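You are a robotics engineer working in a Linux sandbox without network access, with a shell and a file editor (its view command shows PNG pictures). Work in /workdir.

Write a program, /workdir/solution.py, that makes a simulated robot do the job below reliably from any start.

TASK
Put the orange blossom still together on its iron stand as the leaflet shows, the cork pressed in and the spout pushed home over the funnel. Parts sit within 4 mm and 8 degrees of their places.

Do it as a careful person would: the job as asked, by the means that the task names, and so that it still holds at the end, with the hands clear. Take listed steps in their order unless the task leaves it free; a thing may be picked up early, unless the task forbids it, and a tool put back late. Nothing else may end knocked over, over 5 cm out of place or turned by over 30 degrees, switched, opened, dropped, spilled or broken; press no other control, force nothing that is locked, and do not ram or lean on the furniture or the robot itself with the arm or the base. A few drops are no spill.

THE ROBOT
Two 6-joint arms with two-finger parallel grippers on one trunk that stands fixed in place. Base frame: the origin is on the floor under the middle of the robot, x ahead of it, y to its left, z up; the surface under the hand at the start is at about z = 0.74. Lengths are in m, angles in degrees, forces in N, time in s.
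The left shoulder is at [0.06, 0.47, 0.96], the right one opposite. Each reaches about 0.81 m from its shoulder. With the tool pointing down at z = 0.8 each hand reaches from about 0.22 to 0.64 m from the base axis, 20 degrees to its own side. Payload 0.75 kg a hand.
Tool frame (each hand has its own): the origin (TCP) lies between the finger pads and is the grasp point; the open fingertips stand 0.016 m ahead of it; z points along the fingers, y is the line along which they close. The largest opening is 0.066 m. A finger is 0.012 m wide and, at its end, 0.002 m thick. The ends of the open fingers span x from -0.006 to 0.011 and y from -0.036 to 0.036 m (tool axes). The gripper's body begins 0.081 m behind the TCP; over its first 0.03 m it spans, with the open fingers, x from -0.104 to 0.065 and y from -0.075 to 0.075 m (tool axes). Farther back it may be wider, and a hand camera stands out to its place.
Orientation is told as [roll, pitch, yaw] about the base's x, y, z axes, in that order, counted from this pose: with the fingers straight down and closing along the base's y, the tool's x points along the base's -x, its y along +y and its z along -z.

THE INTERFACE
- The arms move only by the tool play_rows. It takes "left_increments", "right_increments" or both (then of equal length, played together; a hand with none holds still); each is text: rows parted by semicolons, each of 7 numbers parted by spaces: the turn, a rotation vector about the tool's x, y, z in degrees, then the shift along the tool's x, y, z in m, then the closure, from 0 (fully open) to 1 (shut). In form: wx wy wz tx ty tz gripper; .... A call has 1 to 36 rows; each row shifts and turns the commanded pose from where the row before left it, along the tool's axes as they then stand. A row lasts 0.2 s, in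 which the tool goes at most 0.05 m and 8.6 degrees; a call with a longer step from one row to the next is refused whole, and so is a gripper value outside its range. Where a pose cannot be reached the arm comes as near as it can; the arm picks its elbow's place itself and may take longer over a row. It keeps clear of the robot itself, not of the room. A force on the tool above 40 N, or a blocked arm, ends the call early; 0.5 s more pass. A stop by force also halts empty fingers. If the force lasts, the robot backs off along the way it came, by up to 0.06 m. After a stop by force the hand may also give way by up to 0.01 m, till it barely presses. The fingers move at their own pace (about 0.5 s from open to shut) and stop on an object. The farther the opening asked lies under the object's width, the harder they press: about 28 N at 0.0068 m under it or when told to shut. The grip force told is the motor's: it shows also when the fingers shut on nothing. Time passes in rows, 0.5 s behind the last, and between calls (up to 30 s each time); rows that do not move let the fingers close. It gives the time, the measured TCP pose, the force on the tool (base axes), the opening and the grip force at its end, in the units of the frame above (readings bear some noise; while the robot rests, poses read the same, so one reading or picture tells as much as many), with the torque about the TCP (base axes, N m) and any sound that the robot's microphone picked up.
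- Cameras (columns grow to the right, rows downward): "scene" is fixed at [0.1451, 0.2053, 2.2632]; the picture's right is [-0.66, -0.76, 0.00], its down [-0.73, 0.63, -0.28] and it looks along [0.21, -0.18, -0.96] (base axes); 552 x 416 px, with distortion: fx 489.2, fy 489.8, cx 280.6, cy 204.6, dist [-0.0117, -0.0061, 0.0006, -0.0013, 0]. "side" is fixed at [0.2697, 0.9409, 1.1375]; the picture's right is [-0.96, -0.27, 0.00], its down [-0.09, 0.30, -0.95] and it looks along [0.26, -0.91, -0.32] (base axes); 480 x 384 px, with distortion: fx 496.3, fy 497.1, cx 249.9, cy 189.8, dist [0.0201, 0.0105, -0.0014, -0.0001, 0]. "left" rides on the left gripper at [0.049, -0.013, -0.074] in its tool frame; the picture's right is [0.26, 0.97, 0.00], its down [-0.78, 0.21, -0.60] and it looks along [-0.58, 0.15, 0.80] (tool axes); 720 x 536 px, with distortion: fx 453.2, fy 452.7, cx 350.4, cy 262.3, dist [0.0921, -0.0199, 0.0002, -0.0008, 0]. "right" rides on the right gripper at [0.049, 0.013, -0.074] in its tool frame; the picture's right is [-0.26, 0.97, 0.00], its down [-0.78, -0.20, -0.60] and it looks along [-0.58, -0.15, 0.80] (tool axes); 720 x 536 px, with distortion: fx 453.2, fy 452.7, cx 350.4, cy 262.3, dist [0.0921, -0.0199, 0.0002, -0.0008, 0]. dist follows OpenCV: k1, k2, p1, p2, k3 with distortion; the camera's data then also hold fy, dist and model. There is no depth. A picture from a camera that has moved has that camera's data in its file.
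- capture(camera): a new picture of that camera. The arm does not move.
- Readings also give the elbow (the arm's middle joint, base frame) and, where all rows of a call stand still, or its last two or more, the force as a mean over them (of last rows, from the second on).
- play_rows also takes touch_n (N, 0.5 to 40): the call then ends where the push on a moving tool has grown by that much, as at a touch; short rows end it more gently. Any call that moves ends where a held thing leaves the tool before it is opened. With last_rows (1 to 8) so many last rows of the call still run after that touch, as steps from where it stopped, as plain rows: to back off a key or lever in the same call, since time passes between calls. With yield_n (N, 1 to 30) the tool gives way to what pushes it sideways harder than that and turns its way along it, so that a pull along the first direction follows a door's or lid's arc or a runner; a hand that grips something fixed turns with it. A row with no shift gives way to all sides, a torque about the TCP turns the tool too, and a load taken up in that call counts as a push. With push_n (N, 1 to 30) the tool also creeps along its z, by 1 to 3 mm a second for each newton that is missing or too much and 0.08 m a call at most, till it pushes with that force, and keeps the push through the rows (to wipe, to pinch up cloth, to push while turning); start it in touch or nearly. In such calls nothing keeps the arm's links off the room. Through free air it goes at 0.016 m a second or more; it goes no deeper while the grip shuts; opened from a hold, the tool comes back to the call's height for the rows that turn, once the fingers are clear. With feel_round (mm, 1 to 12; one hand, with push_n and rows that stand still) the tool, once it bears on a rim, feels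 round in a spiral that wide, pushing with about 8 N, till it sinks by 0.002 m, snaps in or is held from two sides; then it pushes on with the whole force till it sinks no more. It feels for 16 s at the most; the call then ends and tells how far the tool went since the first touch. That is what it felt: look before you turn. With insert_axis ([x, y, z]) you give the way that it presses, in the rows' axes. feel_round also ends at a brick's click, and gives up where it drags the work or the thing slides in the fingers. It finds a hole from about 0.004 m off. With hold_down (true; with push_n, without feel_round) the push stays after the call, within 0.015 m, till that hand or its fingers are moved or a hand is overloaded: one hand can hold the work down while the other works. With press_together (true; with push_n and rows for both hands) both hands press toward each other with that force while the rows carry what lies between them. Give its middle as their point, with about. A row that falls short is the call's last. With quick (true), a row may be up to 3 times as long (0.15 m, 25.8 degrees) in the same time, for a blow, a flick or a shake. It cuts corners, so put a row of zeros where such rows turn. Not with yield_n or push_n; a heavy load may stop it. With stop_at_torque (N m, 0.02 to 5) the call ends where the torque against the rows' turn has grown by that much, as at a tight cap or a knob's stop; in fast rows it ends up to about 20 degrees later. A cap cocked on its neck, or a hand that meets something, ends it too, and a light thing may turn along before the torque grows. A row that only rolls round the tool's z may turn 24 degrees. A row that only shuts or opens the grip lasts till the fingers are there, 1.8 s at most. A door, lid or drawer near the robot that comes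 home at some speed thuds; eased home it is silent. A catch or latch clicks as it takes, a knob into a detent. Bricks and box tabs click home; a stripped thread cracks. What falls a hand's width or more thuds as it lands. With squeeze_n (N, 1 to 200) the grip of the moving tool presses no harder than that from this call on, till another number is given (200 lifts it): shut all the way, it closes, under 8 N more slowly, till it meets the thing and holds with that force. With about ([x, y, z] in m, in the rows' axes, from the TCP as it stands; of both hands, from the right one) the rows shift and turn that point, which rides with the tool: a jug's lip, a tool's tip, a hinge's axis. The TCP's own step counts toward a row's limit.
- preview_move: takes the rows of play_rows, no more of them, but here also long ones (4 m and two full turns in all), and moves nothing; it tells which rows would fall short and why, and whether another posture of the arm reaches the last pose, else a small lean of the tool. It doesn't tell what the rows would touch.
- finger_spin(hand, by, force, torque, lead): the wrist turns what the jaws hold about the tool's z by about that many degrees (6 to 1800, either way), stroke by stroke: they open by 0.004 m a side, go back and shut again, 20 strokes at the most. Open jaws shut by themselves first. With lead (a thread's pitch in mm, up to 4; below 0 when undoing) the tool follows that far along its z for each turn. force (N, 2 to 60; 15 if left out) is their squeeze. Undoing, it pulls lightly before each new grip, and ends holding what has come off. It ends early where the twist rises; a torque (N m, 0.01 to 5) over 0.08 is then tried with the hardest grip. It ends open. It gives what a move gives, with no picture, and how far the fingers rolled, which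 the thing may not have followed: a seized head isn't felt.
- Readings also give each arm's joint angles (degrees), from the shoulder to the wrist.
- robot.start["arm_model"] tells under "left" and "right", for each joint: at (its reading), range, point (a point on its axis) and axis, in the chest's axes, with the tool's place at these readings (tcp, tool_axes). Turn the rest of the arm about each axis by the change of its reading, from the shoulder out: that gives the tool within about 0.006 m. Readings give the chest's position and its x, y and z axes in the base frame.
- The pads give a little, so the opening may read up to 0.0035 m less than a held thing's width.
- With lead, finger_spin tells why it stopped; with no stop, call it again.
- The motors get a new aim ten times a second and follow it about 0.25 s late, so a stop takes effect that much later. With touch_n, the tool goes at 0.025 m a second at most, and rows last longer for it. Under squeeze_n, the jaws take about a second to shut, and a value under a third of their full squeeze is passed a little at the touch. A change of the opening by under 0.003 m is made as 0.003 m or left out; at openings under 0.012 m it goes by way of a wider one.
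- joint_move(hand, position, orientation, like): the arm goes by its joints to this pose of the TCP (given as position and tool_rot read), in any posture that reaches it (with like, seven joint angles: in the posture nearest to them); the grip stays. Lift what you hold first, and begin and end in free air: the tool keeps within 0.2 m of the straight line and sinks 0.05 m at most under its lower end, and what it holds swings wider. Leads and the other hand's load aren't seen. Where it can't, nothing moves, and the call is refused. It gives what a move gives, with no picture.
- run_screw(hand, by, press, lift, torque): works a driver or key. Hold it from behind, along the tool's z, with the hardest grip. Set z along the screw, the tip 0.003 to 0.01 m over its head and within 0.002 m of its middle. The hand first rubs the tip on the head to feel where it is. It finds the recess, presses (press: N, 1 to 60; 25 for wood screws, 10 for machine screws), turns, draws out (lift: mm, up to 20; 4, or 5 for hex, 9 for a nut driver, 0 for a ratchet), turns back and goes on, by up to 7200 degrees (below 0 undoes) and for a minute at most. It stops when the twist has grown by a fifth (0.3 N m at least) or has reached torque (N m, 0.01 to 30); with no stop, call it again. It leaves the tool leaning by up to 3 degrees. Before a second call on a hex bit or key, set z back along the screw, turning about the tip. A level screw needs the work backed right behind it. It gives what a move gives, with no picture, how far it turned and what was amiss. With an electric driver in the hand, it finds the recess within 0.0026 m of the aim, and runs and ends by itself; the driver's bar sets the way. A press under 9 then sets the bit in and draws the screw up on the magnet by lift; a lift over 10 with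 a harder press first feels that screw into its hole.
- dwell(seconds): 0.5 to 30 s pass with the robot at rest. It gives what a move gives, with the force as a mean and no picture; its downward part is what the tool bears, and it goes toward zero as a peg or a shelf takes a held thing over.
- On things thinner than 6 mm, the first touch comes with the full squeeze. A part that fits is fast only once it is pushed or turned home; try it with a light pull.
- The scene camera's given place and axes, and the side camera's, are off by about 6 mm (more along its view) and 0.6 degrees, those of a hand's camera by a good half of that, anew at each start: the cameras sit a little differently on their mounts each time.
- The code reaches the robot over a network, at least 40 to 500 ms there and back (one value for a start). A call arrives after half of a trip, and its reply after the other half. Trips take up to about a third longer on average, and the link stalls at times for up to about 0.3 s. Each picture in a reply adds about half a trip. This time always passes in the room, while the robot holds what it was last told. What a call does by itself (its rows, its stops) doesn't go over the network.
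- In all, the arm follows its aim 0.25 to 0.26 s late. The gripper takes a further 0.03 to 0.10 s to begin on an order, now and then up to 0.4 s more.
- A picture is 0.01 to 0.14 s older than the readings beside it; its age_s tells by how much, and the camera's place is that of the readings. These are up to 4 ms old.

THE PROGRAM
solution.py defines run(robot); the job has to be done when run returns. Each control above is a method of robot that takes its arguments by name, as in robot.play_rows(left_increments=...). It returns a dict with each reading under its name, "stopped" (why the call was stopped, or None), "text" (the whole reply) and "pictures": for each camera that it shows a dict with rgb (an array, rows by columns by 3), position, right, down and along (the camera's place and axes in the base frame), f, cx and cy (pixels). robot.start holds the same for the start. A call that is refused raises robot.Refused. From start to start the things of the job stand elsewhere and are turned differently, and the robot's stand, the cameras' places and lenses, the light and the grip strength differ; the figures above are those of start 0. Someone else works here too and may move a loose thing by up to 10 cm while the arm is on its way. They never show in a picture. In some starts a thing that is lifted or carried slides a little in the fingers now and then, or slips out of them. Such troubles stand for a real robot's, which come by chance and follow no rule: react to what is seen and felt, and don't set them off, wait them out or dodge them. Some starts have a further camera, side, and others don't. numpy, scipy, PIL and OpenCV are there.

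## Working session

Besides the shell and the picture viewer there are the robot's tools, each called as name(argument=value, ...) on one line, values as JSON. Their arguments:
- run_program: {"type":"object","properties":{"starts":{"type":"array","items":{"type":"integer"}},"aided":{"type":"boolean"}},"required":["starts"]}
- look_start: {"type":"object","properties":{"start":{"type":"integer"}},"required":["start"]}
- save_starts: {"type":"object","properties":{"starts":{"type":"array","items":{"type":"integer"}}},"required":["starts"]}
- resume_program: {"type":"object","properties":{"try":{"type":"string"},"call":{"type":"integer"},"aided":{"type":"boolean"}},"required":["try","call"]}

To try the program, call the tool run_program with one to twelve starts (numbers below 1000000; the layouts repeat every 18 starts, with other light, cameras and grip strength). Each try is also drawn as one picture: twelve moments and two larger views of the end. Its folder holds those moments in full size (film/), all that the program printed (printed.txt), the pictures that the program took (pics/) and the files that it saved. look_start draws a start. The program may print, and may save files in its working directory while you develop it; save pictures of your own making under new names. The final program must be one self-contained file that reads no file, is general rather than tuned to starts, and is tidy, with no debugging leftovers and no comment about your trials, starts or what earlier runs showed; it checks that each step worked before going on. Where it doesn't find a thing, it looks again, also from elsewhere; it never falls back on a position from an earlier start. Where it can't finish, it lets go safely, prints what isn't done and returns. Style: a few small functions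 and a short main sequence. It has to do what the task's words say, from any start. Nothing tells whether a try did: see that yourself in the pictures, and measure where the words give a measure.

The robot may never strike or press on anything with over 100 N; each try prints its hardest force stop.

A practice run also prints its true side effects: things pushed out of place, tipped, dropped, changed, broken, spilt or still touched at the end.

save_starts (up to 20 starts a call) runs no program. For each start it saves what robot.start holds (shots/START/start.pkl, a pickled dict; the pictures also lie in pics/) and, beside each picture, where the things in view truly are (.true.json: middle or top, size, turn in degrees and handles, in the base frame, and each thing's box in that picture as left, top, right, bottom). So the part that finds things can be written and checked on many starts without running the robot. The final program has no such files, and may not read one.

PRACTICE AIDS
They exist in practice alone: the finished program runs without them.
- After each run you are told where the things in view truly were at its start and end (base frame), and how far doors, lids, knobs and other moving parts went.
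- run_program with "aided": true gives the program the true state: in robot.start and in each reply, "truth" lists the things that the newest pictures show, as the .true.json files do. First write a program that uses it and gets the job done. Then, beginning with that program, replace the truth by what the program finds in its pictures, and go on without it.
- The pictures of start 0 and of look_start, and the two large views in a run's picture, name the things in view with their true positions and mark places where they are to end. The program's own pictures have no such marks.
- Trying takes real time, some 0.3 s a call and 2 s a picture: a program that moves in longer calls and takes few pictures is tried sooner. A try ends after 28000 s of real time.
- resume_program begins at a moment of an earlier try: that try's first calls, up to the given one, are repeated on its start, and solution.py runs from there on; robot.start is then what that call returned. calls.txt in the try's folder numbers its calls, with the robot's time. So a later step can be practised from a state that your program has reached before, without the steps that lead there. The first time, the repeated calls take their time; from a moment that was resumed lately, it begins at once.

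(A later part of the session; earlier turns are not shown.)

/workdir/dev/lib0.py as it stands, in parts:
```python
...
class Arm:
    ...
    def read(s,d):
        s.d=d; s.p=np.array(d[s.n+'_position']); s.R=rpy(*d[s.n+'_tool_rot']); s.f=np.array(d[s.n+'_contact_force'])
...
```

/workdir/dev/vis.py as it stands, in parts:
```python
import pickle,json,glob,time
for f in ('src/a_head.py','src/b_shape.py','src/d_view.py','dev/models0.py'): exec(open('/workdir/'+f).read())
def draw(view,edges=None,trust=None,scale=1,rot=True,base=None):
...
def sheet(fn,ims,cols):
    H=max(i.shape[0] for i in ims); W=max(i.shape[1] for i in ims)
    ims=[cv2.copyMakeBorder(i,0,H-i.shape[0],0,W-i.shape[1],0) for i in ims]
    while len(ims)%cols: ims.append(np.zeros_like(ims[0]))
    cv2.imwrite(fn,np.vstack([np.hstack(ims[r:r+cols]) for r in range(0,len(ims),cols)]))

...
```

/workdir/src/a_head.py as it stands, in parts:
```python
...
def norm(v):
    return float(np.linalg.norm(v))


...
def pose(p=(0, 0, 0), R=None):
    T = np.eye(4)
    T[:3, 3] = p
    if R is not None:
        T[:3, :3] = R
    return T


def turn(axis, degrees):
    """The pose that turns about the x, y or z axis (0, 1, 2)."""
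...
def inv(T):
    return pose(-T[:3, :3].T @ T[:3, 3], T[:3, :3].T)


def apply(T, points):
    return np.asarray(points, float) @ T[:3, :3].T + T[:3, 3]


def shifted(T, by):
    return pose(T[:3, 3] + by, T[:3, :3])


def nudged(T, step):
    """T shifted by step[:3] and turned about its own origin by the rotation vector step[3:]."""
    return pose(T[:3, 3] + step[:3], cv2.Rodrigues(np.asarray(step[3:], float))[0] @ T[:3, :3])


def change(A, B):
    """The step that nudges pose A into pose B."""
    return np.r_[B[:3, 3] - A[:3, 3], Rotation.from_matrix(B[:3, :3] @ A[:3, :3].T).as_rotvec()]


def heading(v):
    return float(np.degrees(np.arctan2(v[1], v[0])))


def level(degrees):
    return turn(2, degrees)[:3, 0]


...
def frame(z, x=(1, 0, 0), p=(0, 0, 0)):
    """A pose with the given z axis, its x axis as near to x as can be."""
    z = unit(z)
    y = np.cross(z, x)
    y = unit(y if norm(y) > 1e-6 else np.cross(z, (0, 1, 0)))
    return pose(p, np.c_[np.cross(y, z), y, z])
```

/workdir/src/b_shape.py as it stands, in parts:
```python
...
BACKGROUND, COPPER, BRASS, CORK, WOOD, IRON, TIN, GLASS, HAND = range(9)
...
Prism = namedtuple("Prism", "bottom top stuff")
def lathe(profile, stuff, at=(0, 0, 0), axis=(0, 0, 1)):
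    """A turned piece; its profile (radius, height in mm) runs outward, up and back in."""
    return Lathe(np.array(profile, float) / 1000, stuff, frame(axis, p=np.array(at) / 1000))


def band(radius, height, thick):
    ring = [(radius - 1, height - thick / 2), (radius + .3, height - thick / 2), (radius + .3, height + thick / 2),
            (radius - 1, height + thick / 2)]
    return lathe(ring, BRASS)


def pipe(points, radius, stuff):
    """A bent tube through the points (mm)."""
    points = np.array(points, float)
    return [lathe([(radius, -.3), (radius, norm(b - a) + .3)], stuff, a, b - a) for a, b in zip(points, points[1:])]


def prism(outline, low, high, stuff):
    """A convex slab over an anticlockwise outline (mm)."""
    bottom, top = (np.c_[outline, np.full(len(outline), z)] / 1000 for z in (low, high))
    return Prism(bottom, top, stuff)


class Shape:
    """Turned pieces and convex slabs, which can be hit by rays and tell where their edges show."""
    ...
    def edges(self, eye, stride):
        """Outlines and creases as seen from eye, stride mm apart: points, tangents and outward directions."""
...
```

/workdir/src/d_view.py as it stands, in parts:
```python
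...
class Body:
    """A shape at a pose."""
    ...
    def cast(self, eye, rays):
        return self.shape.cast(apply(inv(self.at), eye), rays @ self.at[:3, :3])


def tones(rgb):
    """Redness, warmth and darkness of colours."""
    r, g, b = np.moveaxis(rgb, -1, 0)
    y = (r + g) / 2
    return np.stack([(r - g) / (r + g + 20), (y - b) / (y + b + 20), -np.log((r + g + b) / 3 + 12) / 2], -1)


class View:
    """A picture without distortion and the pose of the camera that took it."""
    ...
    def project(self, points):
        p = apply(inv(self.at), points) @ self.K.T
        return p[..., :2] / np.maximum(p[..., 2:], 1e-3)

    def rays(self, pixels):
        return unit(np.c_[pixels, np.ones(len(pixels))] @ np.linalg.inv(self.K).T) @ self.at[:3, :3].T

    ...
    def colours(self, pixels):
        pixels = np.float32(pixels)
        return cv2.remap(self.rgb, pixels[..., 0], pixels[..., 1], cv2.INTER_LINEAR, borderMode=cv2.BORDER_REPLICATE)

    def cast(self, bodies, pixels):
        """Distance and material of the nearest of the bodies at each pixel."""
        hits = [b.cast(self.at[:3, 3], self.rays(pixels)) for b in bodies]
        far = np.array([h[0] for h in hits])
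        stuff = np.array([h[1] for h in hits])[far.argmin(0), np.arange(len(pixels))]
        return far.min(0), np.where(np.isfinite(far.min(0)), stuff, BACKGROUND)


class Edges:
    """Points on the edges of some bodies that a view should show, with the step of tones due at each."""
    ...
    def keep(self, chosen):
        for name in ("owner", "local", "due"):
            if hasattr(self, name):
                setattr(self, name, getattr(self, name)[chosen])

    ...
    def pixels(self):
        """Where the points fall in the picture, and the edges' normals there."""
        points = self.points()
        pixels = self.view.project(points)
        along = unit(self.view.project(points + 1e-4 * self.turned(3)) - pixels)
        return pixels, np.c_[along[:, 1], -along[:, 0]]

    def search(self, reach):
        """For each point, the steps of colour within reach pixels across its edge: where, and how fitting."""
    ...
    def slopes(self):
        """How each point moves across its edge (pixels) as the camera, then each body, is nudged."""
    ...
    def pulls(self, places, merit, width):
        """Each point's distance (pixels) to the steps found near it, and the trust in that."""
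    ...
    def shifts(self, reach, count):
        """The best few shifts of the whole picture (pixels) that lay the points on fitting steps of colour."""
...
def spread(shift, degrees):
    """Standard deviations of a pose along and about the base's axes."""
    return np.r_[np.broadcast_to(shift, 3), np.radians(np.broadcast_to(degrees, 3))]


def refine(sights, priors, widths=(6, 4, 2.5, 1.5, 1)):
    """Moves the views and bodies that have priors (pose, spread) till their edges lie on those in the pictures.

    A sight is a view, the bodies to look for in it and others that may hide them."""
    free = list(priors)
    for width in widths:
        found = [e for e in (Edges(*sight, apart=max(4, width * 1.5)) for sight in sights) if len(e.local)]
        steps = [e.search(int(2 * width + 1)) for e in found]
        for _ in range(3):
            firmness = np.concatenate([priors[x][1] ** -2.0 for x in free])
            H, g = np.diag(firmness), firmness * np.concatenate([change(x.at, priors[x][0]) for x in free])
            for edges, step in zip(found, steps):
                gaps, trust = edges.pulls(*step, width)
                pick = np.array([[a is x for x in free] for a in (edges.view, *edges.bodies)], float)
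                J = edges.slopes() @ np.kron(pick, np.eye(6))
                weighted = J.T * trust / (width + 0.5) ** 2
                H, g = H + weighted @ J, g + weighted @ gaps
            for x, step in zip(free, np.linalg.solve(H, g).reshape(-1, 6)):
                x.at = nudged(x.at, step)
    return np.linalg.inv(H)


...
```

```bash
cd /workdir && cat > dev/models0.py <<'EOF'
import json,os
def rounded(corners, radius, n=4):
    pts=[]; c=np.array(corners,float)
    for i in range(len(c)):
        a=heading(c[i]-c[i-1])-90; b=heading(c[(i+1)%len(c)]-c[i])-90; b=a+(b-a)%360
        pts+=[c[i]+radius*level(t)[:2] for t in np.linspace(a,b,n+1)]
    return np.array(pts)
PAR0=dict(
 stand=dict(xb=-58,xs=92,Rb=54,rb=50.5,Rs=33,rs=30,h=5,H=17,x0=-130,x1=130,w0=43,w1=22,cr=20,cr1=20,ch=2),
 boiler=dict(rf=46,zf=15,r1=58,z1=25,r2=67,z2=39,r3=70.5,z3=54,r4=67.5,z4=68,r5=60,z5=82,rn=56.5,zn=91,ri=53,H=100,zb=98.5),
 pan=dict(r0=49,r1=52,z1=5,z2=12,r3=64,z3=15,z4=60,R=73,z5=64,H=73,rl=71.5,rl2=70,zl=69,ri=61.5,zi=15,rh=48,zb=41),
 sieve=dict(R=55.5,h=3,rs=6,zs=17,rk=10,H=31),
 ring=dict(R=68,r=59.5,H=10),
 cooler=dict(r0=54,r1=58,z1=5,z2=12,R=69,z3=17,z4=21,rw=66.5,ri=63,H=105,zb=46,zt=103.5,sz=27,sr=5,sl=106,cx=85,cz=45,cH=78,cR=11,cr=7.5,cl=63,pr=5,br=10,bl=72),
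 lid=dict(r0=61,z1=6,R=68,z2=9,r3=45,z3=17,r4=20,z4=22,rs=5.5,z5=24,zs=37,rk=10,H=50),
 bottle=dict(R=27,z1=62,r2=22,z2=75,rn=11.5,z3=84,H=104,ri=8),
 funnel=dict(r0=5,r1=6.5,z1=5,z2=17,R=25.5,z3=38,H=46,ri=24,zi=39,rh=4.5,zh=18),
 cork=dict(r0=5.5,r1=7,z1=5,z2=12,R=11,H=27),
 spout=dict(R=8.5,ri=5.5,L=38,L2=43,r=5,xe=81,br=12,ze=-28,ro=0),
 finger=dict(xa=1.5,xb=11,zt=16,t0=2,xc=-25,xd=23,t1=20,y0=0),
 sblock=dict(w=22,H=18,r=7.5), fblock=dict(w=25,H=22,r=7.5))
PAR={n:dict(p) for n,p in PAR0.items()}
if os.path.exists('/workdir/d/par.json'):
    for n,p in json.load(open('/workdir/d/par.json')).items(): PAR[n].update({k:v for k,v in p.items() if k in PAR[n]})
def build(name,p):
    g=type('P',(),p)
    if name=='stand':
        seat=lambda R,r,x: lathe([(R+.5,g.h),(R,g.h),(R,g.H),(r,g.H),(r-g.ch,g.H-5),(r-g.ch,g.h),(r-g.ch-.5,g.h)],IRON,(x,0,0))
        a=rounded([(g.x0+g.cr,-g.w0),(g.x1-g.cr,-g.w1),(g.x1-g.cr,g.w1),(g.x0+g.cr,g.w0)],g.cr)
        return Shape(prism(a,0,g.h,IRON),seat(g.Rb,g.rb,g.xb),seat(g.Rs,g.rs,g.xs))
    if name=='boiler': return Shape(lathe([(0,0),(g.rf,0),(g.rf,g.zf),(g.r1,g.z1),(g.r2,g.z2),(g.r3,g.z3),(g.r4,g.z4),(g.r5,g.z5),(g.rn,g.zn),(g.rn,g.H),(g.ri,g.H),(g.ri,g.zn)],COPPER))
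    if name=='pan': return Shape(lathe([(g.rh+.1,0),(g.r0,0),(g.r1,g.z1),(g.r1,g.z2),(g.r3,g.z2),(g.r3,g.z4),(g.R,g.z5),(g.R,g.H),(g.rl,g.H),(g.rl2,g.zl),(g.ri,g.zl),(g.ri,g.zi),(g.rh,g.zi),(g.rh,0),(g.rh+.1,0)],COPPER),band(g.r3,g.zb,2.5))
    knob=lambda z0,s: [lathe([(g.rs,z0),(g.rs,g.zs)],s),lathe([(0,g.zs),(g.rk,g.zs),(g.rk,g.H-1.5),(g.rk-1.5,g.H),(0,g.H)],BRASS)]
    if name=='sieve': return Shape(lathe([(0,0),(g.R,0),(g.R,g.h),(0,g.h)],TIN),*knob(g.h,BRASS))
    if name=='ring': return Shape(lathe([(g.r+1,0),(g.R,0),(g.R,g.H),(g.r,g.H),(g.r,0),(g.r+1,0)],CORK))
    if name=='cooler': return Shape(lathe([(0,0),(g.r0,0),(g.r1,g.z1),(g.r1,g.z2),(g.R,g.z2),(g.R,g.z3),(g.rw,g.z4),(g.rw,g.H),(g.ri,g.H),(g.ri,30)],COPPER),band(g.rw,g.zb,2),
        lathe([(g.br,64),(g.br,g.bl),(g.sr,g.bl),(g.sr,g.sl-2),(g.sr-1,g.sl),(0,g.sl)],BRASS,(0,0,g.sz),(1,0,0)),
        *pipe([(-65,0,g.cz),(-g.cx+6,0,g.cz),(-g.cx+1.8,0,g.cz+1.8),(-g.cx,0,g.cz+6),(-g.cx,0,g.cl-4)],g.pr,BRASS),
        lathe([(g.pr,g.cl-5),(g.cR,g.cl),(g.cR,g.cH),(g.cr,g.cH),(g.cr,g.cl),(0,g.cl)],BRASS,(-g.cx,0,0)))
    if name=='lid': return Shape(lathe([(0,0),(g.r0,0),(g.r0,g.z1),(g.R,g.z1),(g.R,g.z2),(g.r3,g.z3),(g.r4,g.z4),(0,g.z5)],COPPER),*knob(g.z5-1,COPPER))
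    if name=='bottle': return Shape(lathe([(0,0),(g.R,0),(g.R,g.z1),(g.r2,g.z2),(g.rn,g.z3),(g.rn,g.H),(g.ri,g.H),(g.ri,g.z3)],GLASS))
    if name=='funnel': return Shape(lathe([(0,0),(g.r0,0),(g.r1,g.z1),(g.r1,g.z2),(g.R,g.z3),(g.R,g.H),(g.ri,g.H),(g.ri,g.zi),(g.rh,g.zh),(g.rh,1)],TIN))
    if name=='cork': return Shape(lathe([(0,0),(g.r0,0),(g.r1,g.z1),(g.r1,g.z2),(g.R,g.z2),(g.R,g.H),(0,g.H)],CORK))
    if name=='spout':
        arc=[(g.xe-g.br+g.br*np.sin(t),0,-g.br+g.br*np.cos(t)) for t in np.linspace(0,np.pi/2,5)]
        return Shape(lathe([(0,30),(g.ri,30),(g.ri,0),(g.R,0),(g.R,g.L),(g.r,g.L2)],BRASS,axis=(1,0,0)),*pipe([(g.L2,0,0),*arc],g.r,COPPER),
            lathe([(g.r,g.br),(g.r,-g.ze),(0,-g.ze)],COPPER,(g.xe,0,0),(0,0,-1)))
    if name in('finger','finger2'):
        s=1 if name=='finger' else -1
        box=lambda a,b,t,z: np.array([(a,s*g.y0,z),(b,s*g.y0,z),(b,s*t,z),(a,s*t,z)])[::s]/1000
        return Shape(Prism(box(g.xc,g.xd,g.t1,-40),box(g.xa,g.xb,g.t0,g.zt),HAND))
    if 'block' in name: return Shape(prism([(-g.w,-g.w),(g.w,-g.w),(g.w,g.w),(-g.w,g.w)],0,g.H,WOOD),lathe([(g.r+.1,g.H),(g.r+.1,g.H+.1),(g.r,g.H+.1),(g.r,g.H)],WOOD))
NAMES={'iron stand':'stand','copper boiler':'boiler','blossom pan':'pan','sieve disc':'sieve','cork ring':'ring','copper cooler':'cooler','copper lid':'lid','blossom water bottle':'bottle','tin funnel':'funnel','spout pipe':'spout','cork stopper':'cork','stopper block':'sblock','funnel block':'fblock'}
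def true_pose(name,t):
    c=np.array(t['centre']); Y=turn(2,t['yaw'])
    if name=='spout': return pose(c)@Y@turn(0,90)@pose((-0.043,0,0.010))
    if name=='cork': return pose((c[0],c[1],0.767))@turn(0,180)
    if name=='funnel' and t['tilt']>30: return None
    return pose((c[0],c[1],t['foot_top_z'][0]))@Y@pose((-0.005 if name=='cooler' else 0,0,0))
def toolpose(r,n): return pose(r[n+'_position'],Rotation.from_euler('xyz',r[n+'_tool_rot'],degrees=True).as_matrix()@np.diag([-1.,1,-1]))
def fingers(SH,T,gap): return [Body(SH['finger'],T@pose((0,gap/2,0))),Body(SH['finger2'],T@pose((0,-gap/2,0)))]
def shapes(P=None):
    P=P or PAR; S={n:build(n,p) for n,p in P.items()}; S['finger2']=build('finger2',P['finger']); return S
EOF
cat > dev/t6.py <<'EOF'
exec(open('/workdir/dev/vis.py').read())
np.set_printoptions(precision=2,suppress=True,linewidth=150)
D=pickle.load(open('d/db.pkl','rb'))
for k in list(D)[:40:2]:
    e=D[k]
    if e['cam']=='scene': continue
    v=View(e['pic']); print(k,e['cam'],(inv(toolpose(e['read'],e['cam']))@v.at)[:3,3]*1000)
ims=[]; SH=shapes()
for i in range(18):
    s=pickle.load(open(f'shots/{i}/start.pkl','rb'))
    o=[]
    for n in('left','right'):
        v=View(s['pictures'][n]); v.at=inv(toolpose(s,n))@v.at; o+=[v.at[:3,3]*1000,v.K[0,0],v.K[:2,2],v.size]
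        if i<3: ims.append(draw(v,Edges(v,fingers(SH,np.eye(4),s[n+'_finger_gap'])),rot=False))
    print(i,*o)
sheet('v/o.png',ims,2)
EOF
python3 dev/t6.py
```

```text
s8_00_boiler left [ 48.26 -13.66 -73.57]
s8_02_pan left [ 48.67 -13.89 -73.09]
s8_04_ring left [ 48.68 -13.6  -72.5 ]
s8_06_sieve left [ 48.59 -13.54 -72.59]
s8_08_spout left [ 48.42 -13.73 -72.75]
s8_10_spout left [ 47.68 -12.79 -72.93]
s8_12_lid right [ 48.86  12.39 -73.  ]
s8_14_cork right [ 48.95  12.74 -73.33]
s8_16_sblock right [ 48.9   13.07 -73.49]
s8_18_bottle right [ 49.05  12.61 -73.51]
s8_20_cooler right [ 49.14  12.68 -73.88]
s8_22_cooler right [ 49.09  12.89 -73.92]
s8_24_stand right [ 48.99  12.88 -73.98]
s5_01_boiler left [ 48.94 -13.48 -73.47]
s5_03_pan left [ 48.46 -14.45 -73.32]
s5_05_disc left [ 49.15 -13.76 -72.6 ]
s5_07_pipe left [ 47.96 -13.92 -72.44]
s5_09_stand left [ 49.48 -13.88 -73.12]
s5_11_funnel right [ 48.91  13.37 -73.37]
s5_13_cooler right [ 48.87  13.11 -74.35]
0 [ 47.48 -13.01 -73.32] 453.2 [350.4 262.3] [720 536] [ 48.21  12.63 -74.12] 453.2 [350.4 262.3] [720 536]
1 [ 49.26 -12.59 -73.4 ] 453.2 [350.4 262.3] [720 536] [ 48.49  13.06 -73.96] 453.2 [350.4 262.3] [720 536]
2 [ 48.98 -12.03 -73.37] 453.2 [350.4 262.3] [720 536] [ 48.32  13.4  -74.05] 453.2 [350.4 262.3] [720 536]
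3 [ 47.12 -13.09 -73.26] 453.2 [350.4 262.3] [720 536] [ 47.9   12.47 -74.16] 453.2 [350.4 262.3] [720 536]
4 [ 49.92 -11.89 -73.12] 453.2 [350.4 262.3] [720 536] [ 48.76  13.37 -74.14] 453.2 [350.4 262.3] [720 536]
5 [ 49.64 -13.73 -73.42] 453.2 [350.4 262.3] [720 536] [ 49.26  12.97 -73.94] 453.2 [350.4 262.3] [720 536]
6 [ 49.14 -11.46 -73.18] 453.2 [350.4 262.3] [720 536] [ 48.49  13.53 -73.89] 453.2 [350.4 262.3] [720 536]
7 [ 48.42 -11.45 -73.08] 453.2 [350.4 262.3] [720 536] [ 48.24  13.1  -73.75] 453.2 [350.4 262.3] [720 536]
8 [ 48.72 -13.69 -73.55] 453.2 [350.4 262.3] [720 536] [ 49.05  12.68 -73.87] 453.2 [350.4 262.3] [720 536]
9 [ 48.29 -13.91 -73.51] 453.2 [350.4 262.3] [720 536] [ 48.79  12.69 -73.9 ] 453.2 [350.4 262.3] [720 536]
10 [ 48.47 -11.46 -73.3 ] 453.2 [350.4 262.3] [720 536] [ 48.19  13.64 -74.19] 453.2 [350.4 262.3] [720 536]
11 [ 49.67 -12.46 -73.1 ] 453.2 [350.4 262.3] [720 536] [ 48.87  13.42 -74.18] 453.2 [350.4 262.3] [720 536]
12 [ 47.84 -11.9  -73.34] 453.2 [350.4 262.3] [720 536] [ 48.06  13.25 -74.12] 453.2 [350.4 262.3] [720 536]
13 [ 47.01 -12.56 -73.29] 453.2 [350.4 262.3] [720 536] [ 48.32  12.52 -74.3 ] 453.2 [350.4 262.3] [720 536]
14 [ 47.84 -14.36 -73.21] 453.2 [350.4 262.3] [720 536] [ 48.52  12.51 -74.33] 453.2 [350.4 262.3] [720 536]
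15 [ 49.31 -13.6  -73.53] 453.2 [350.4 262.3] [720 536] [ 48.84  12.79 -73.67] 453.2 [350.4 262.3] [720 536]
16 [ 49.98 -13.16 -73.36] 453.2 [350.4 262.3] [720 536] [ 48.97  13.11 -74.11] 453.2 [350.4 262.3] [720 536]
17 [ 47.69 -14.22 -73.22] 453.2 [350.4 262.3] [720 536] [ 48.65  12.41 -73.94] 453.2 [350.4 262.3] [720 536]
```

View /workdir/v/o.png

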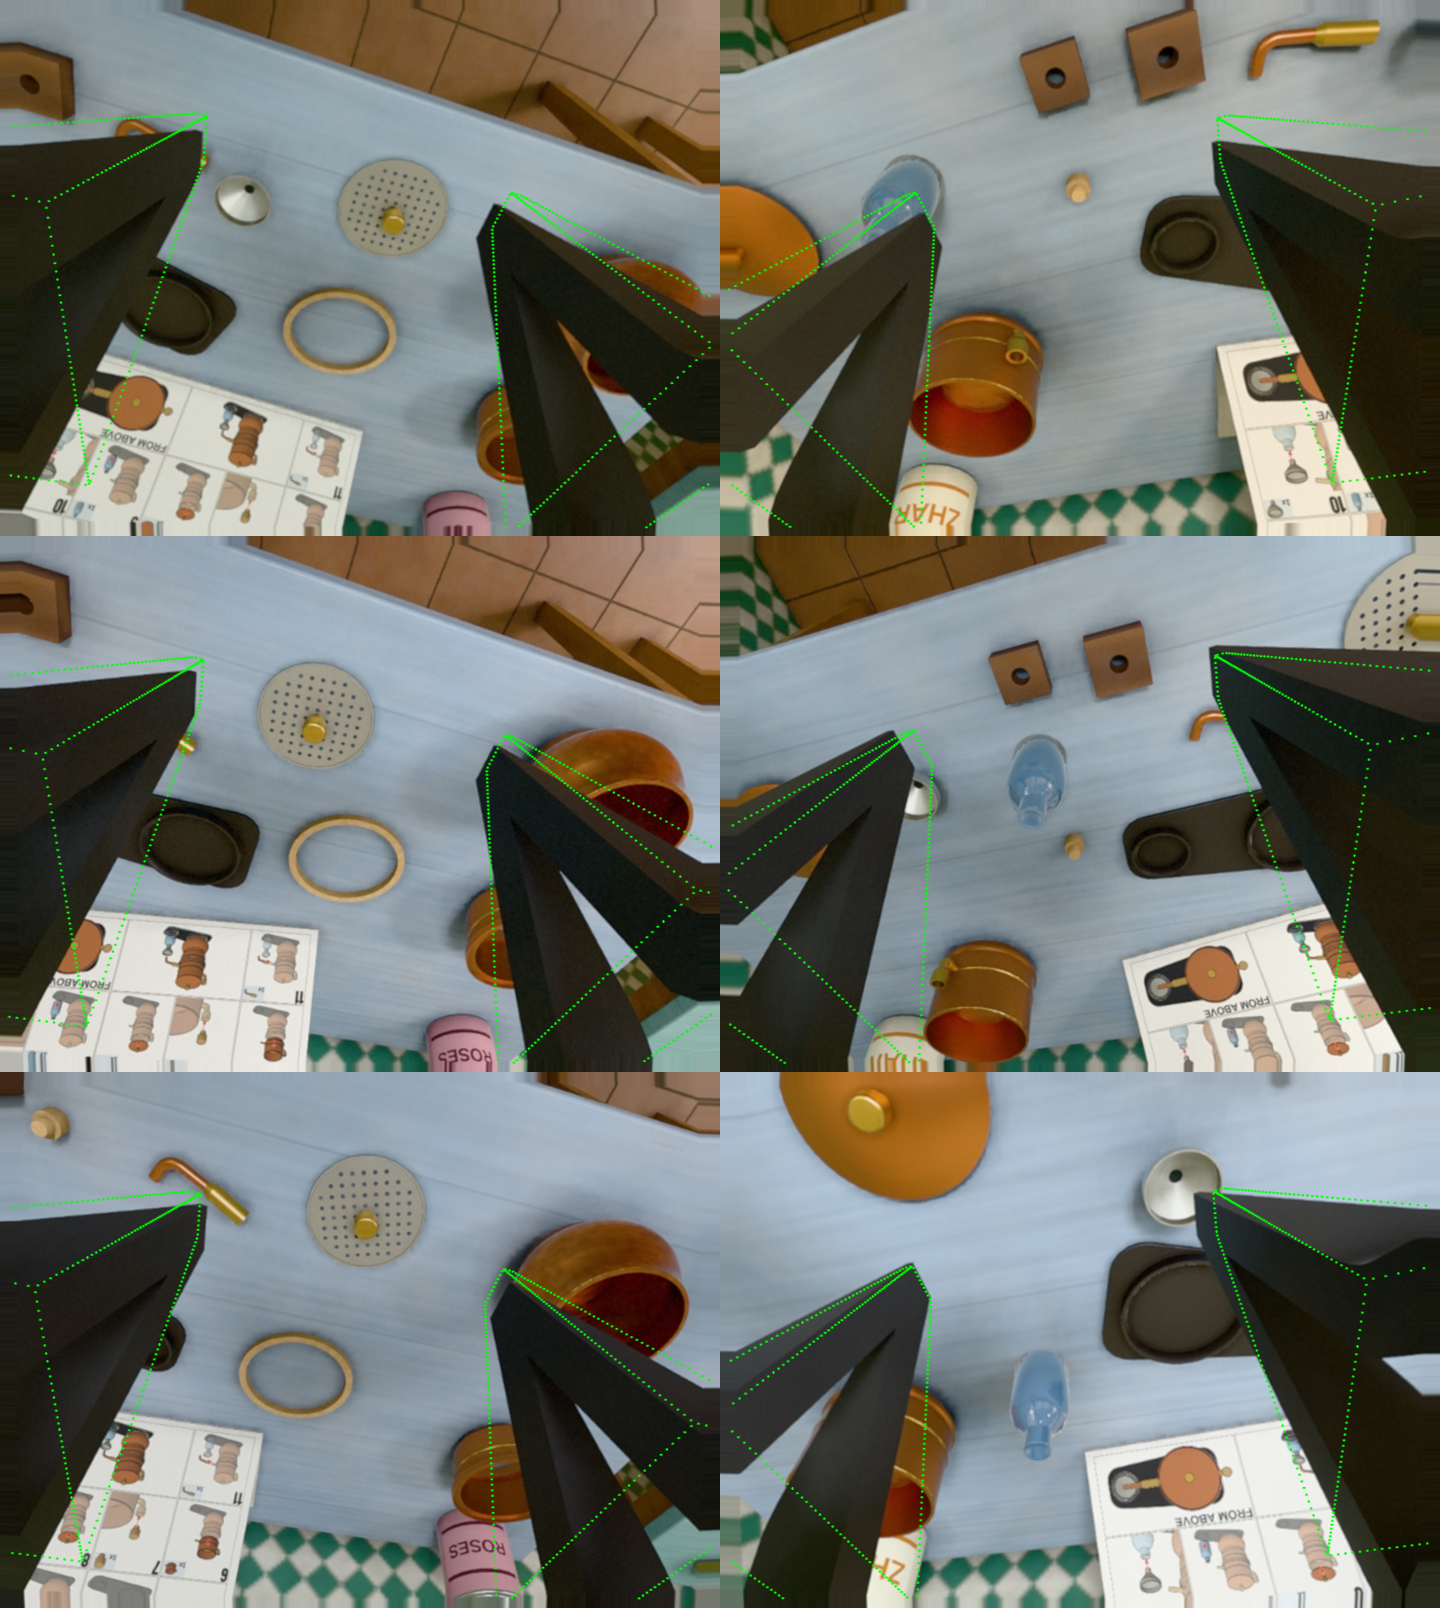

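```bash
cd /workdir && sed -i 's/box(g.xc,g.xd,g.t1,-40)/box(g.xc,g.xd,g.t1,-65)/; s/xc=-25,xd=23,t1=20/xc=-37,xd=28,t1=26/' dev/models0.py && cat > dev/calib.py <<'EOF'
from scipy.spatial import cKDTree
def swing(view,shift,at_px):
    a,b=view.rays(np.array([at_px,at_px+shift]))
    view.at=nudged(view.at,np.r_[0,0,0,np.cross(b,a)])
def shape_jac(E,names,PERT,keys):
    """d(pixel normal)/d(param) for edges E whose bodies are called names"""
    v=E.view; px,nrm=E.pixels(); J=np.zeros((len(px),len(keys)))
    for i,(b,n) in enumerate(zip(E.bodies,names)):
        m=np.flatnonzero(E.owner==i)
        if not len(m): continue
        eye=apply(inv(b.at),v.at[:3,3]); L=E.local[m]
        f=lambda a: np.c_[a[:,:3],0.003*a[:,6:9]]
        for j,(pn,k) in enumerate(keys):
            if pn!=n.rstrip('2'): continue
            o=[]
            for S in PERT[n,k]:
                e=S.edges(eye,1); d,idx=cKDTree(f(e)).query(f(L)); q=e[idx]
                p=q[:,:3]+q[:,3:6]*((L[:,:3]-q[:,:3])*q[:,3:6]).sum(1)[:,None]
                o.append(np.where(d<0.0012,((v.project(apply(b.at,p))-px[m])*nrm[m]).sum(1),np.nan))
            a=(o[1]-o[0])/0.4; a=np.where(np.isnan(a),np.where(np.isnan(o[1]),np.nan_to_num(-o[0]/0.2),o[1]/0.2),a)
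            J[m,j]=a
    return J
def calibrate(items,keys,sig,widths,only=None,verbose=True):
    """items: list of dict(sights=[(view,{name:body},others)], priors={obj:(pose,spread)})"""
    for width in widths:
        SH=shapes(); PERT={}
        for n,k in keys:
            for nn in ([n,'finger2'] if n=='finger' else [n]):
                PERT[nn,k]=[build(nn,{**PAR[n],k:PAR[n][k]+d}) for d in(-.2,.2)]
        H=np.diag([sig(n,k)**-2. for n,k in keys]); g=H@np.array([PAR0[n][k]-PAR[n][k] for n,k in keys]); tr=[]
        for it in items:
            for v,B,O in it['sights']:
                for n,b in B.items(): b.shape=SH[n]
            pri=it['priors']; free=list(pri)
            refine([(v,list(B.values()),O) for v,B,O in it['sights']],pri,(width,))
            firm=np.concatenate([pri[x][1]**-2. for x in free]); A=np.diag(firm); a=firm*np.concatenate([change(x.at,pri[x][0]) for x in free]); Bm=np.zeros((len(firm),len(keys)))
            for v,B,O in it['sights']:
                E=Edges(v,list(B.values()),O)
                if only: E.keep(only(E))
                if not len(E.local): continue
                gaps,trust=E.pulls(*E.search(int(2*width+1)),width); tr.append(trust.mean())
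                pick=np.array([[p is x for x in free] for p in (v,*E.bodies)],float)
                J=E.slopes()@np.kron(pick,np.eye(6)); S=shape_jac(E,list(B),PERT,keys); w=trust/(width+.5)**2
                A+=(J.T*w)@J; a+=(J.T*w)@gaps; Bm+=(J.T*w)@S; H+=(S.T*w)@S; g+=(S.T*w)@gaps
            Ai=np.linalg.inv(A); H-=Bm.T@Ai@Bm; g-=Bm.T@Ai@a; it['back']=(Ai@a,Ai@Bm)
        d=np.linalg.solve(H,g)*1.3; d=np.clip(d,-2,2)
        for (n,k),x in zip(keys,d): PAR[n][k]=round(PAR[n][k]+x,2)
        for it in items:
            for x,s in zip(it['priors'],(it['back'][0]-it['back'][1]@d).reshape(-1,6)): x.at=nudged(x.at,s)
        print('width',width,'trust %.3f'%np.mean(tr),'step %.2f'%abs(d).max(),flush=True)
    sd=np.sqrt(np.diag(np.linalg.inv(H)))
    if verbose:
        for n in dict.fromkeys(n for n,k in keys): print(n,' '.join('%s=%.1f%s'%(k,PAR[n][k],'?' if s>0.5 else '') for (m,k),s in zip(keys,sd) if m==n))
    json.dump(PAR,open('/workdir/d/par.json','w'))
def mount(n):
    s=-1 if n=='left' else 1
    return frame((-0.5774,-s*0.1528,0.802),(-s*0.2563,0.9666,0),(0.0487,s*0.013,-0.0737))
EOF
cat > dev/t7.py <<'EOF'
exec(open('/workdir/dev/vis.py').read()); exec(open('/workdir/dev/calib.py').read())
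np.set_printoptions(precision=2,suppress=True,linewidth=150)
D=pickle.load(open('d/db.pkl','rb')); SH=shapes(); items=[]
sil=lambda E: np.linalg.norm(E.due,axis=1)>0.3
for i in range(18):
    s=pickle.load(open(f'shots/{i}/start.pkl','rb'))
    for n in('left','right'):
        v=View(s['pictures'][n]); v.at=M=mount(n); F=fingers(SH,np.eye(4),s[n+'_finger_gap'])
        E=Edges(v,F,apart=8); E.keep(sil(E)); sh=E.shifts(40,1)[0]
        v.at=shifted(M,-(M[:3,:2]@sh)/453*0.09)
        pri={v:(M,spread(0.002,0.3))}; refine([(v,F,())],pri,(10,8,6,4))
        items.append(dict(sights=[(v,dict(finger=F[0],finger2=F[1]),())],priors=pri,k=(i,n)))
calibrate(items,[('finger',k) for k in PAR['finger']],lambda n,k:{'zt':1,'y0':0.3}.get(k,5),(5,4,3,3,2,2,1.5,1.5,1,1),sil)
C=[]
for it in items:
    v=it['sights'][0][0]; c=change(it['priors'][v][0],v.at); C.append(np.r_[c[:3]*1000,np.degrees(c[3:])])
C=np.array(C); print(C[::2].mean(0),C[1::2].mean(0),C.std(0))
pickle.dump({it['k']:it['sights'][0][0].at for it in items},open('d/mounts.pkl','wb'))
ims=[]
for it in items[:4]:
    v,B,_=it['sights'][0]; E=Edges(v,list(B.values())); ims.append(draw(v,E,rot=False))
sheet('v/o.png',ims,2)
EOF
OMP_NUM_THREADS=1 python3 dev/t7.py
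```

```text
width 5 trust 0.566 step 2.00
width 4 trust 0.551 step 2.00
width 3 trust 0.523 step 2.00
width 3 trust 0.528 step 2.00
width 2 trust 0.488 step 2.00
width 2 trust 0.501 step 2.00
width 1.5 trust 0.479 step 2.00
width 1.5 trust 0.504 step 2.00
width 1 trust 0.504 step 1.92
width 1 trust 0.571 step 0.97
finger xa=-0.1 xb=9.6 zt=14.7? t0=1.1 xc=-18.1? xd=24.3 t1=40.6? y0=-0.6
[-0.52 -0.86  0.46 -0.62 -0.09 -0.3 ] [ 0.59  1.46 -0.2   0.46 -0.01  0.11] [2.73 2.34 2.94 0.61 0.26 0.42]
```

View /workdir/v/o.png

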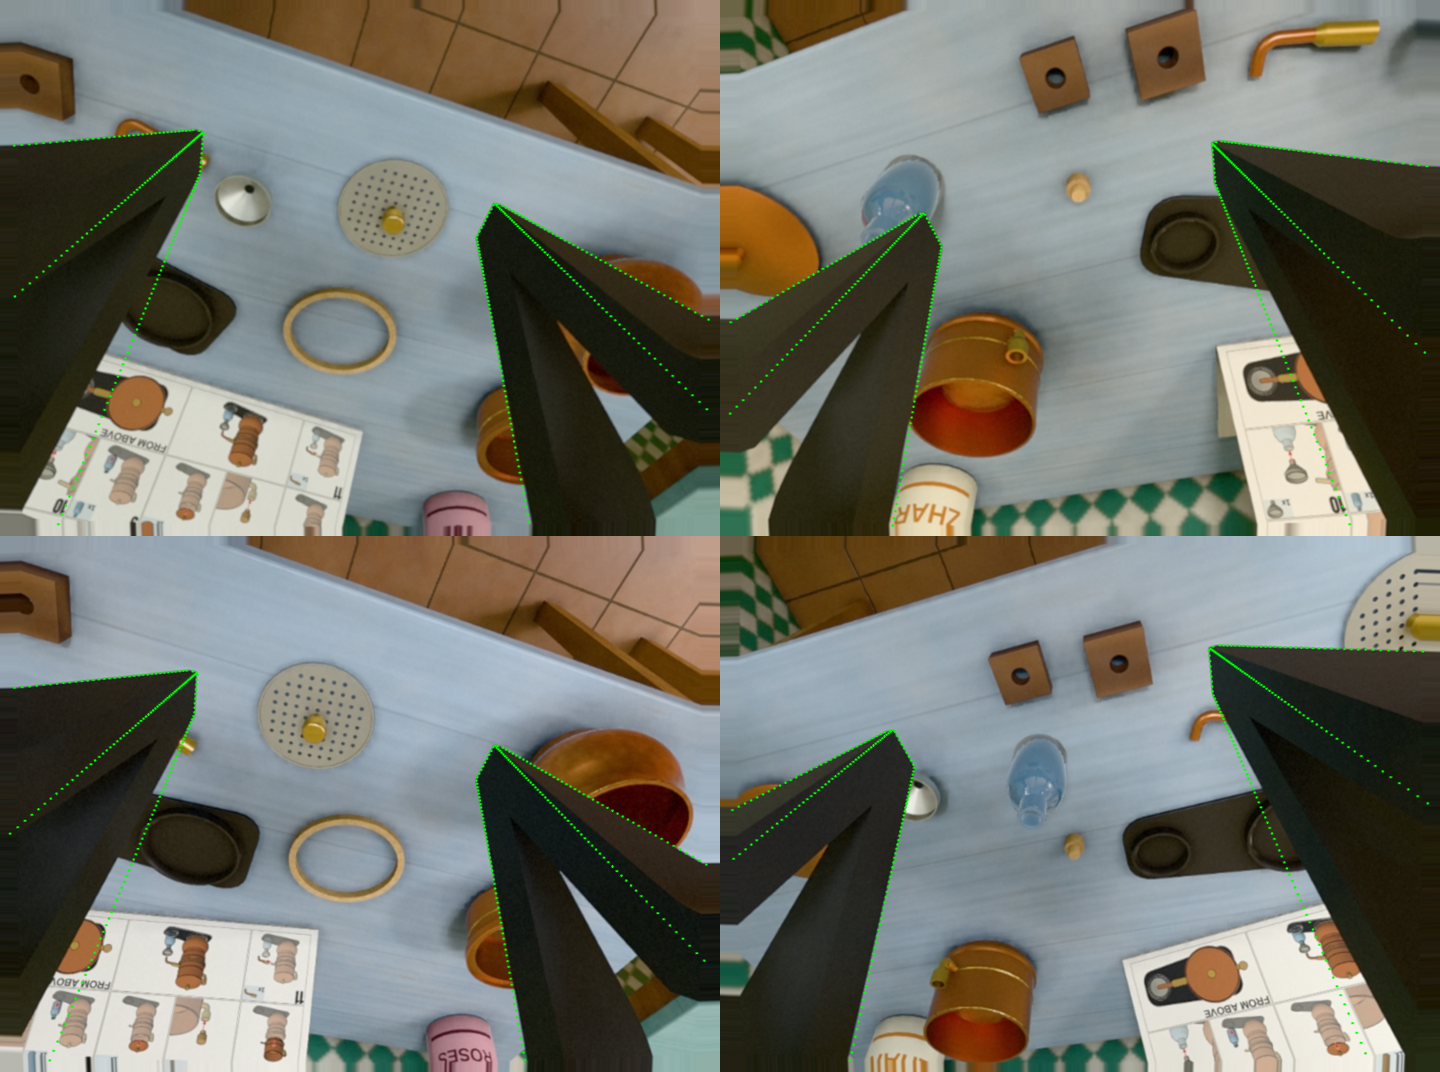

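```bash
cd /workdir && rm d/par.json && python3 - <<'EOF'
s=open('dev/models0.py').read()
s=s.replace("finger=dict(xa=1.5,xb=11,zt=16,t0=2,xc=-37,xd=28,t1=26,y0=0)","finger=dict(xa=0.5,xb=10,zt=15,t0=1.5,xc=-30,xd=27,t1=36,y0=0,y1=7)")
s=s.replace("box=lambda a,b,t,z: np.array([(a,s*g.y0,z),(b,s*g.y0,z),(b,s*t,z),(a,s*t,z)])[::s]/1000","box=lambda a,b,y,t,z: np.array([(a,s*y,z),(b,s*y,z),(b,s*t,z),(a,s*t,z)])[::s]/1000")
s=s.replace("box(g.xc,g.xd,g.t1,-65),box(g.xa,g.xb,g.t0,g.zt)","box(g.xc,g.xd,g.y1,g.t1,-65),box(g.xa,g.xb,g.y0,g.t0,g.zt)")
open('dev/models0.py','w').write(s)
s=open('dev/t7.py').read()
s=s.replace("calibrate(items,","""for st,n,k0 in((6,'left',6),(6,'right',21),(13,'left',6),(13,'right',20)):
    it=[x for x in items if x['k']==(st,n)][0]; v0=it['sights'][0][0]
    for j in range(3):
        e=D[f's{st}_{k0+j:02d}_grip']; v=View(e['pic']); F=fingers(SH,np.eye(4),e['read'][n+'_finger_gap'])
        v.__class__=type('Tied',(View,),dict(at=property(lambda s,v0=v0:v0.at))); v.key=v0
        it['sights'].append((v,dict(finger=F[0],finger2=F[1]),()))
calibrate(items,""").replace("(5,4,3,3,2,2,1.5,1.5,1,1)","(8,8,6,6,5,4,3,3,2,2,1.5,1.5,1,1,1)")
open('dev/t7.py','w').write(s)
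s=open('dev/calib.py').read()
s=s.replace("pick=np.array([[p is x for x in free]","pick=np.array([[getattr(p,'key',p) is x for x in free]")
open('dev/calib.py','w').write(s)
s=open('src/d_view.py').read()
s=s.replace("pick = np.array([[a is x for x in free]","pick = np.array([[getattr(a, 'key', a) is x for x in free]")
open('src/d_view.py','w').write(s)
EOF
OMP_NUM_THREADS=1 python3 dev/t7.py
```

```text
width 8 trust 0.803 step 2.00
width 8 trust 0.804 step 2.00
width 6 trust 0.793 step 0.64
width 6 trust 0.793 step 0.41
width 5 trust 0.788 step 0.69
width 4 trust 0.781 step 0.78
width 3 trust 0.773 step 0.15
width 3 trust 0.773 step 0.05
width 2 trust 0.764 step 0.20
width 2 trust 0.764 step 0.06
width 1.5 trust 0.757 step 0.15
width 1.5 trust 0.757 step 0.06
width 1 trust 0.749 step 0.11
width 1 trust 0.749 step 0.05
width 1 trust 0.749 step 0.02
finger xa=-1.2 xb=8.9 zt=16.1 t0=1.5 xc=-30.3 xd=25.0 t1=37.8 y0=-0.0 y1=8.0
[-0.37 -0.22  0.15 -0.08 -0.01 -0.15] [ 0.42  0.91 -0.41  0.08  0.    0.06] [2.53 2.08 3.11 0.18 0.21 0.23]
```

```bash
cd /workdir && cat > dev/t8.py <<'EOF'
exec(open('/workdir/dev/vis.py').read()); exec(open('/workdir/dev/calib.py').read())
import sys
np.set_printoptions(precision=2,suppress=True,linewidth=150)
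D=pickle.load(open('d/db.pkl','rb')); MO=pickle.load(open('d/mounts.pkl','rb')); SH=shapes(); items=[]
class Riding(Body):
    def __init__(s,shape,view,rel): s.shape,s.view,s.rel=shape,view,rel
    at=property(lambda s:s.view.at@s.rel)
old=pickle.load(open('d/cams1.pkl','rb')) if os.path.exists('d/cams1.pkl') else {}
for k,e in D.items():
    if e['cam']=='scene': continue
    n=e['cam']; gap=e['read'][n+'_finger_gap']
    if gap<0.06: continue
    v=View(e['pic']); M=MO[e['start'],n]; v.at=V0=toolpose(e['read'],n)@M
    O=[Riding(b.shape,v,b.at) for b in fingers(SH,inv(M),gap)]
    B={NAMES[t['name']]:Body(SH[NAMES[t['name']]],true_pose(NAMES[t['name']],t)) for t in e['truth'] if t['name'] in NAMES and true_pose(NAMES[t['name']],t) is not None}
    if not B: continue
    L=list(B.values()); pri={v:(V0,spread(0.007,2.5))}
    E=Edges(v,L,O,apart=10)
    if len(E.local)<10: continue
    best=None
    for s in E.shifts(60,3):
        v.at=V0; swing(v,s,E.pixels()[0].mean(0)); refine([(v,L,O)],pri,(10,6,4,2.5,1.5))
        E2=Edges(v,L,O); sc=E2.pulls(*E2.search(3),1.2)[1].mean()
        if best is None or sc>best[0]: best=sc,v.at
        v.at=V0
    v.at=best[1]
    if best[0]<0.42: print('skip',k,round(best[0],2)); continue
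    for nm,b in B.items(): pri[b]=(b.at,spread((.0004,.0004,.00005),(.05,.05,.3)) if nm!='spout' else spread(.0005,(3,1,.5)))
    items.append(dict(sights=[(v,B,O)],priors=pri,k=k))
FIX={'boiler':['H','r3'],'pan':['H','R'],'sieve':['R','H'],'ring':['R','H'],'cooler':['H','R','sl'],'lid':['R','H'],'bottle':['R','H'],'funnel':['H'],'cork':['R','H'],'spout':['R'],'sblock':['w','H'],'fblock':['w','H'],'stand':['H','x0','x1']}
keys=[(n,k) for n in PAR if n!='finger' for k in PAR[n]]
calibrate(items,keys,lambda n,k:0.03 if k in FIX[n] else 1.0,eval(sys.argv[1]))
pickle.dump({it['k']:it['sights'][0][0].at for it in items},open('d/cams1.pkl','wb'))
# looks
rows=[];ys=[]
for it in items:
    v,B,O=it['sights'][0]; E=Edges(v,list(B.values()),O); px,nr=E.pixels(); ev=[*B.values(),*O]
    a,b=(v.cast(ev,px+d*nr)[1] for d in(-1,1)); a3,b3=(v.cast(ev,px+d*nr)[1] for d in(-3,3))
    st=tones(v.colours((px+2*nr)[None])[0])-tones(v.colours((px-2*nr)[None])[0])
    for i in np.flatnonzero((a!=b)&(a==a3)&(b==b3)):
        lo,hi=sorted((a[i],b[i])); rows.append((lo,hi)); ys.append(st[i]*(1 if b[i]==hi else -1))
rows=np.array(rows); ys=np.array(ys); N='BG COPPER BRASS CORK WOOD IRON TIN GLASS HAND'.split()
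for r in np.unique(rows,axis=0):
    m=(rows==r).all(1)
    if m.sum()>30: print(N[r[0]],'->',N[r[1]],m.sum(),*np.percentile(ys[m],[15,50,85],axis=0))
EOF
time OMP_NUM_THREADS=1 python3 dev/t8.py "(4,3,2.5,2,1.5,1.5,1)"
```

```text
skip s13_18_cooler 0.4
width 4 trust 0.834 step 2.00
width 3 trust 0.830 step 2.00
width 2.5 trust 0.825 step 2.00
width 2 trust 0.812 step 1.87
width 1.5 trust 0.792 step 1.73
width 1.5 trust 0.793 step 0.89
width 1 trust 0.756 step 0.90
stand xb=-60.0 xs=90.3 Rb=56.1 rb=53.2 Rs=32.7 rs=32.4 h=4.4 H=16.7 x0=-130.0 x1=130.0 w0=34.3 w1=17.7 cr=29.1 cr1=20.0? ch=2.4
boiler rf=47.9 zf=14.2 r1=58.4 z1=25.0 r2=68.3 z2=39.2 r3=70.5 z3=54.2 r4=66.2 z4=69.3 r5=57.9 z5=82.2? rn=56.1 zn=90.2? ri=52.9 H=100.0 zb=98.5?
pan r0=50.1 r1=53.0 z1=4.2? z2=17.0 r3=64.5 z3=15.0? z4=63.9 R=72.7 z5=65.0 H=73.0 rl=72.7 rl2=70.4 zl=68.9 ri=61.0 zi=15.8 rh=48.3 zb=45.6
sieve R=55.5 h=3.2 rs=6.9 zs=16.6 rk=10.8 H=30.9
ring R=68.0 r=60.2 H=9.9
cooler r0=57.2 r1=58.3 z1=5.2? z2=16.8 R=68.8 z3=21.2 z4=23.8 rw=66.2 ri=62.9 H=105.0 zb=50.1 zt=103.5? sz=31.8 sr=4.7 sl=106.0 cx=86.2 cz=46.9 cH=80.0 cR=10.4 cr=7.3 cl=65.0 pr=5.9 br=8.8 bl=70.0
lid r0=59.0 z1=7.0 R=68.0 z2=8.8 r3=45.7? z3=17.5 r4=20.0? z4=21.9? rs=7.0 z5=24.0? zs=35.6 rk=10.5 H=50.0
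bottle R=26.8 z1=60.7 r2=21.5 z2=74.5 rn=11.4 z3=83.9 H=104.0 ri=7.8
funnel r0=6.1 r1=7.0 z1=5.0? z2=13.0 R=25.4 z3=35.5 H=46.0 ri=25.4 zi=39.0? rh=4.6 zh=19.2?
cork r0=5.8 r1=7.0 z1=3.8 z2=11.4 R=11.0 H=26.9
spout R=8.5 ri=6.7 L=36.6 L2=42.9 r=5.0 xe=79.8 br=14.3 ze=-27.0 ro=0.0?
sblock w=21.9 H=17.9 r=7.9
fblock w=25.0 H=21.9 r=8.0
BG -> COPPER 22588 [ 0.12  0.14 -0.07] [0.28 0.46 0.21] [0.34 0.6  0.39]
BG -> BRASS 3220 [ 0.09  0.29 -0.15] [0.13 0.44 0.19] [0.18 0.58 0.35]
BG -> CORK 8459 [ 0.13  0.27 -0.15] [0.15 0.31 0.03] [0.17 0.42 0.23]
BG -> WOOD 2548 [0.16 0.14 0.18] [0.21 0.28 0.41] [0.26 0.37 0.61]
BG -> IRON 11133 [-0.04 -0.02  0.46] [0.06 0.11 0.64] [0.1  0.22 0.83]
BG -> TIN 5223 [-0.01  0.01 -0.12] [0.05 0.1  0.09] [0.07 0.15 0.33]
BG -> GLASS 2828 [-0.09 -0.11 -0.07] [-0.03 -0.05  0.12] [0.03 0.01 0.29]
BG -> HAND 93 [-0.07 -0.09  0.36] [0.03 0.06 0.66] [0.13 0.24 0.8 ]
COPPER -> BRASS 2884 [-0.17 -0.16 -0.34] [-0.12 -0.   -0.13] [-0.02  0.18 -0.  ]
COPPER -> IRON 80 [-0.22 -0.44 -0.04] [-0.11 -0.19  0.44] [-0.07 -0.14  0.61]
COPPER -> TIN 47 [-0.27 -0.54 -0.38] [-0.25 -0.52 -0.26] [-0.19 -0.35 -0.04]
COPPER -> GLASS 44 [-0.23 -0.55 -0.16] [-0.11 -0.3  -0.08] [-0.   -0.08  0.02]
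COPPER -> HAND 70 [-0.25 -0.46  0.06] [-0.14 -0.29  0.34] [-0.01 -0.05  0.48]
BRASS -> TIN 572 [-0.11 -0.5  -0.3 ] [-0.08 -0.4  -0.17] [-0.06 -0.27  0.02]
CORK -> IRON 96 [-0.08 -0.27  0.21] [-0.04 -0.12  0.39] [0.01 0.03 0.76]
WOOD -> IRON 36 [-0.19 -0.37  0.09] [-0.15 -0.29  0.2 ] [-0.1  -0.15  0.51]
IRON -> TIN 381 [-0.05 -0.14 -0.7 ] [-0.02 -0.08 -0.51] [ 0.01  0.04 -0.2 ]
IRON -> GLASS 168 [-0.12 -0.22 -0.82] [-0.05 -0.12 -0.44] [ 0.03  0.   -0.21]
IRON -> HAND 57 [-0.14 -0.21 -0.22] [-0.05 -0.08  0.02] [0.   0.07 0.29]
real	2m56.724s
user	2m56.417s
sys	0m0.928s
```

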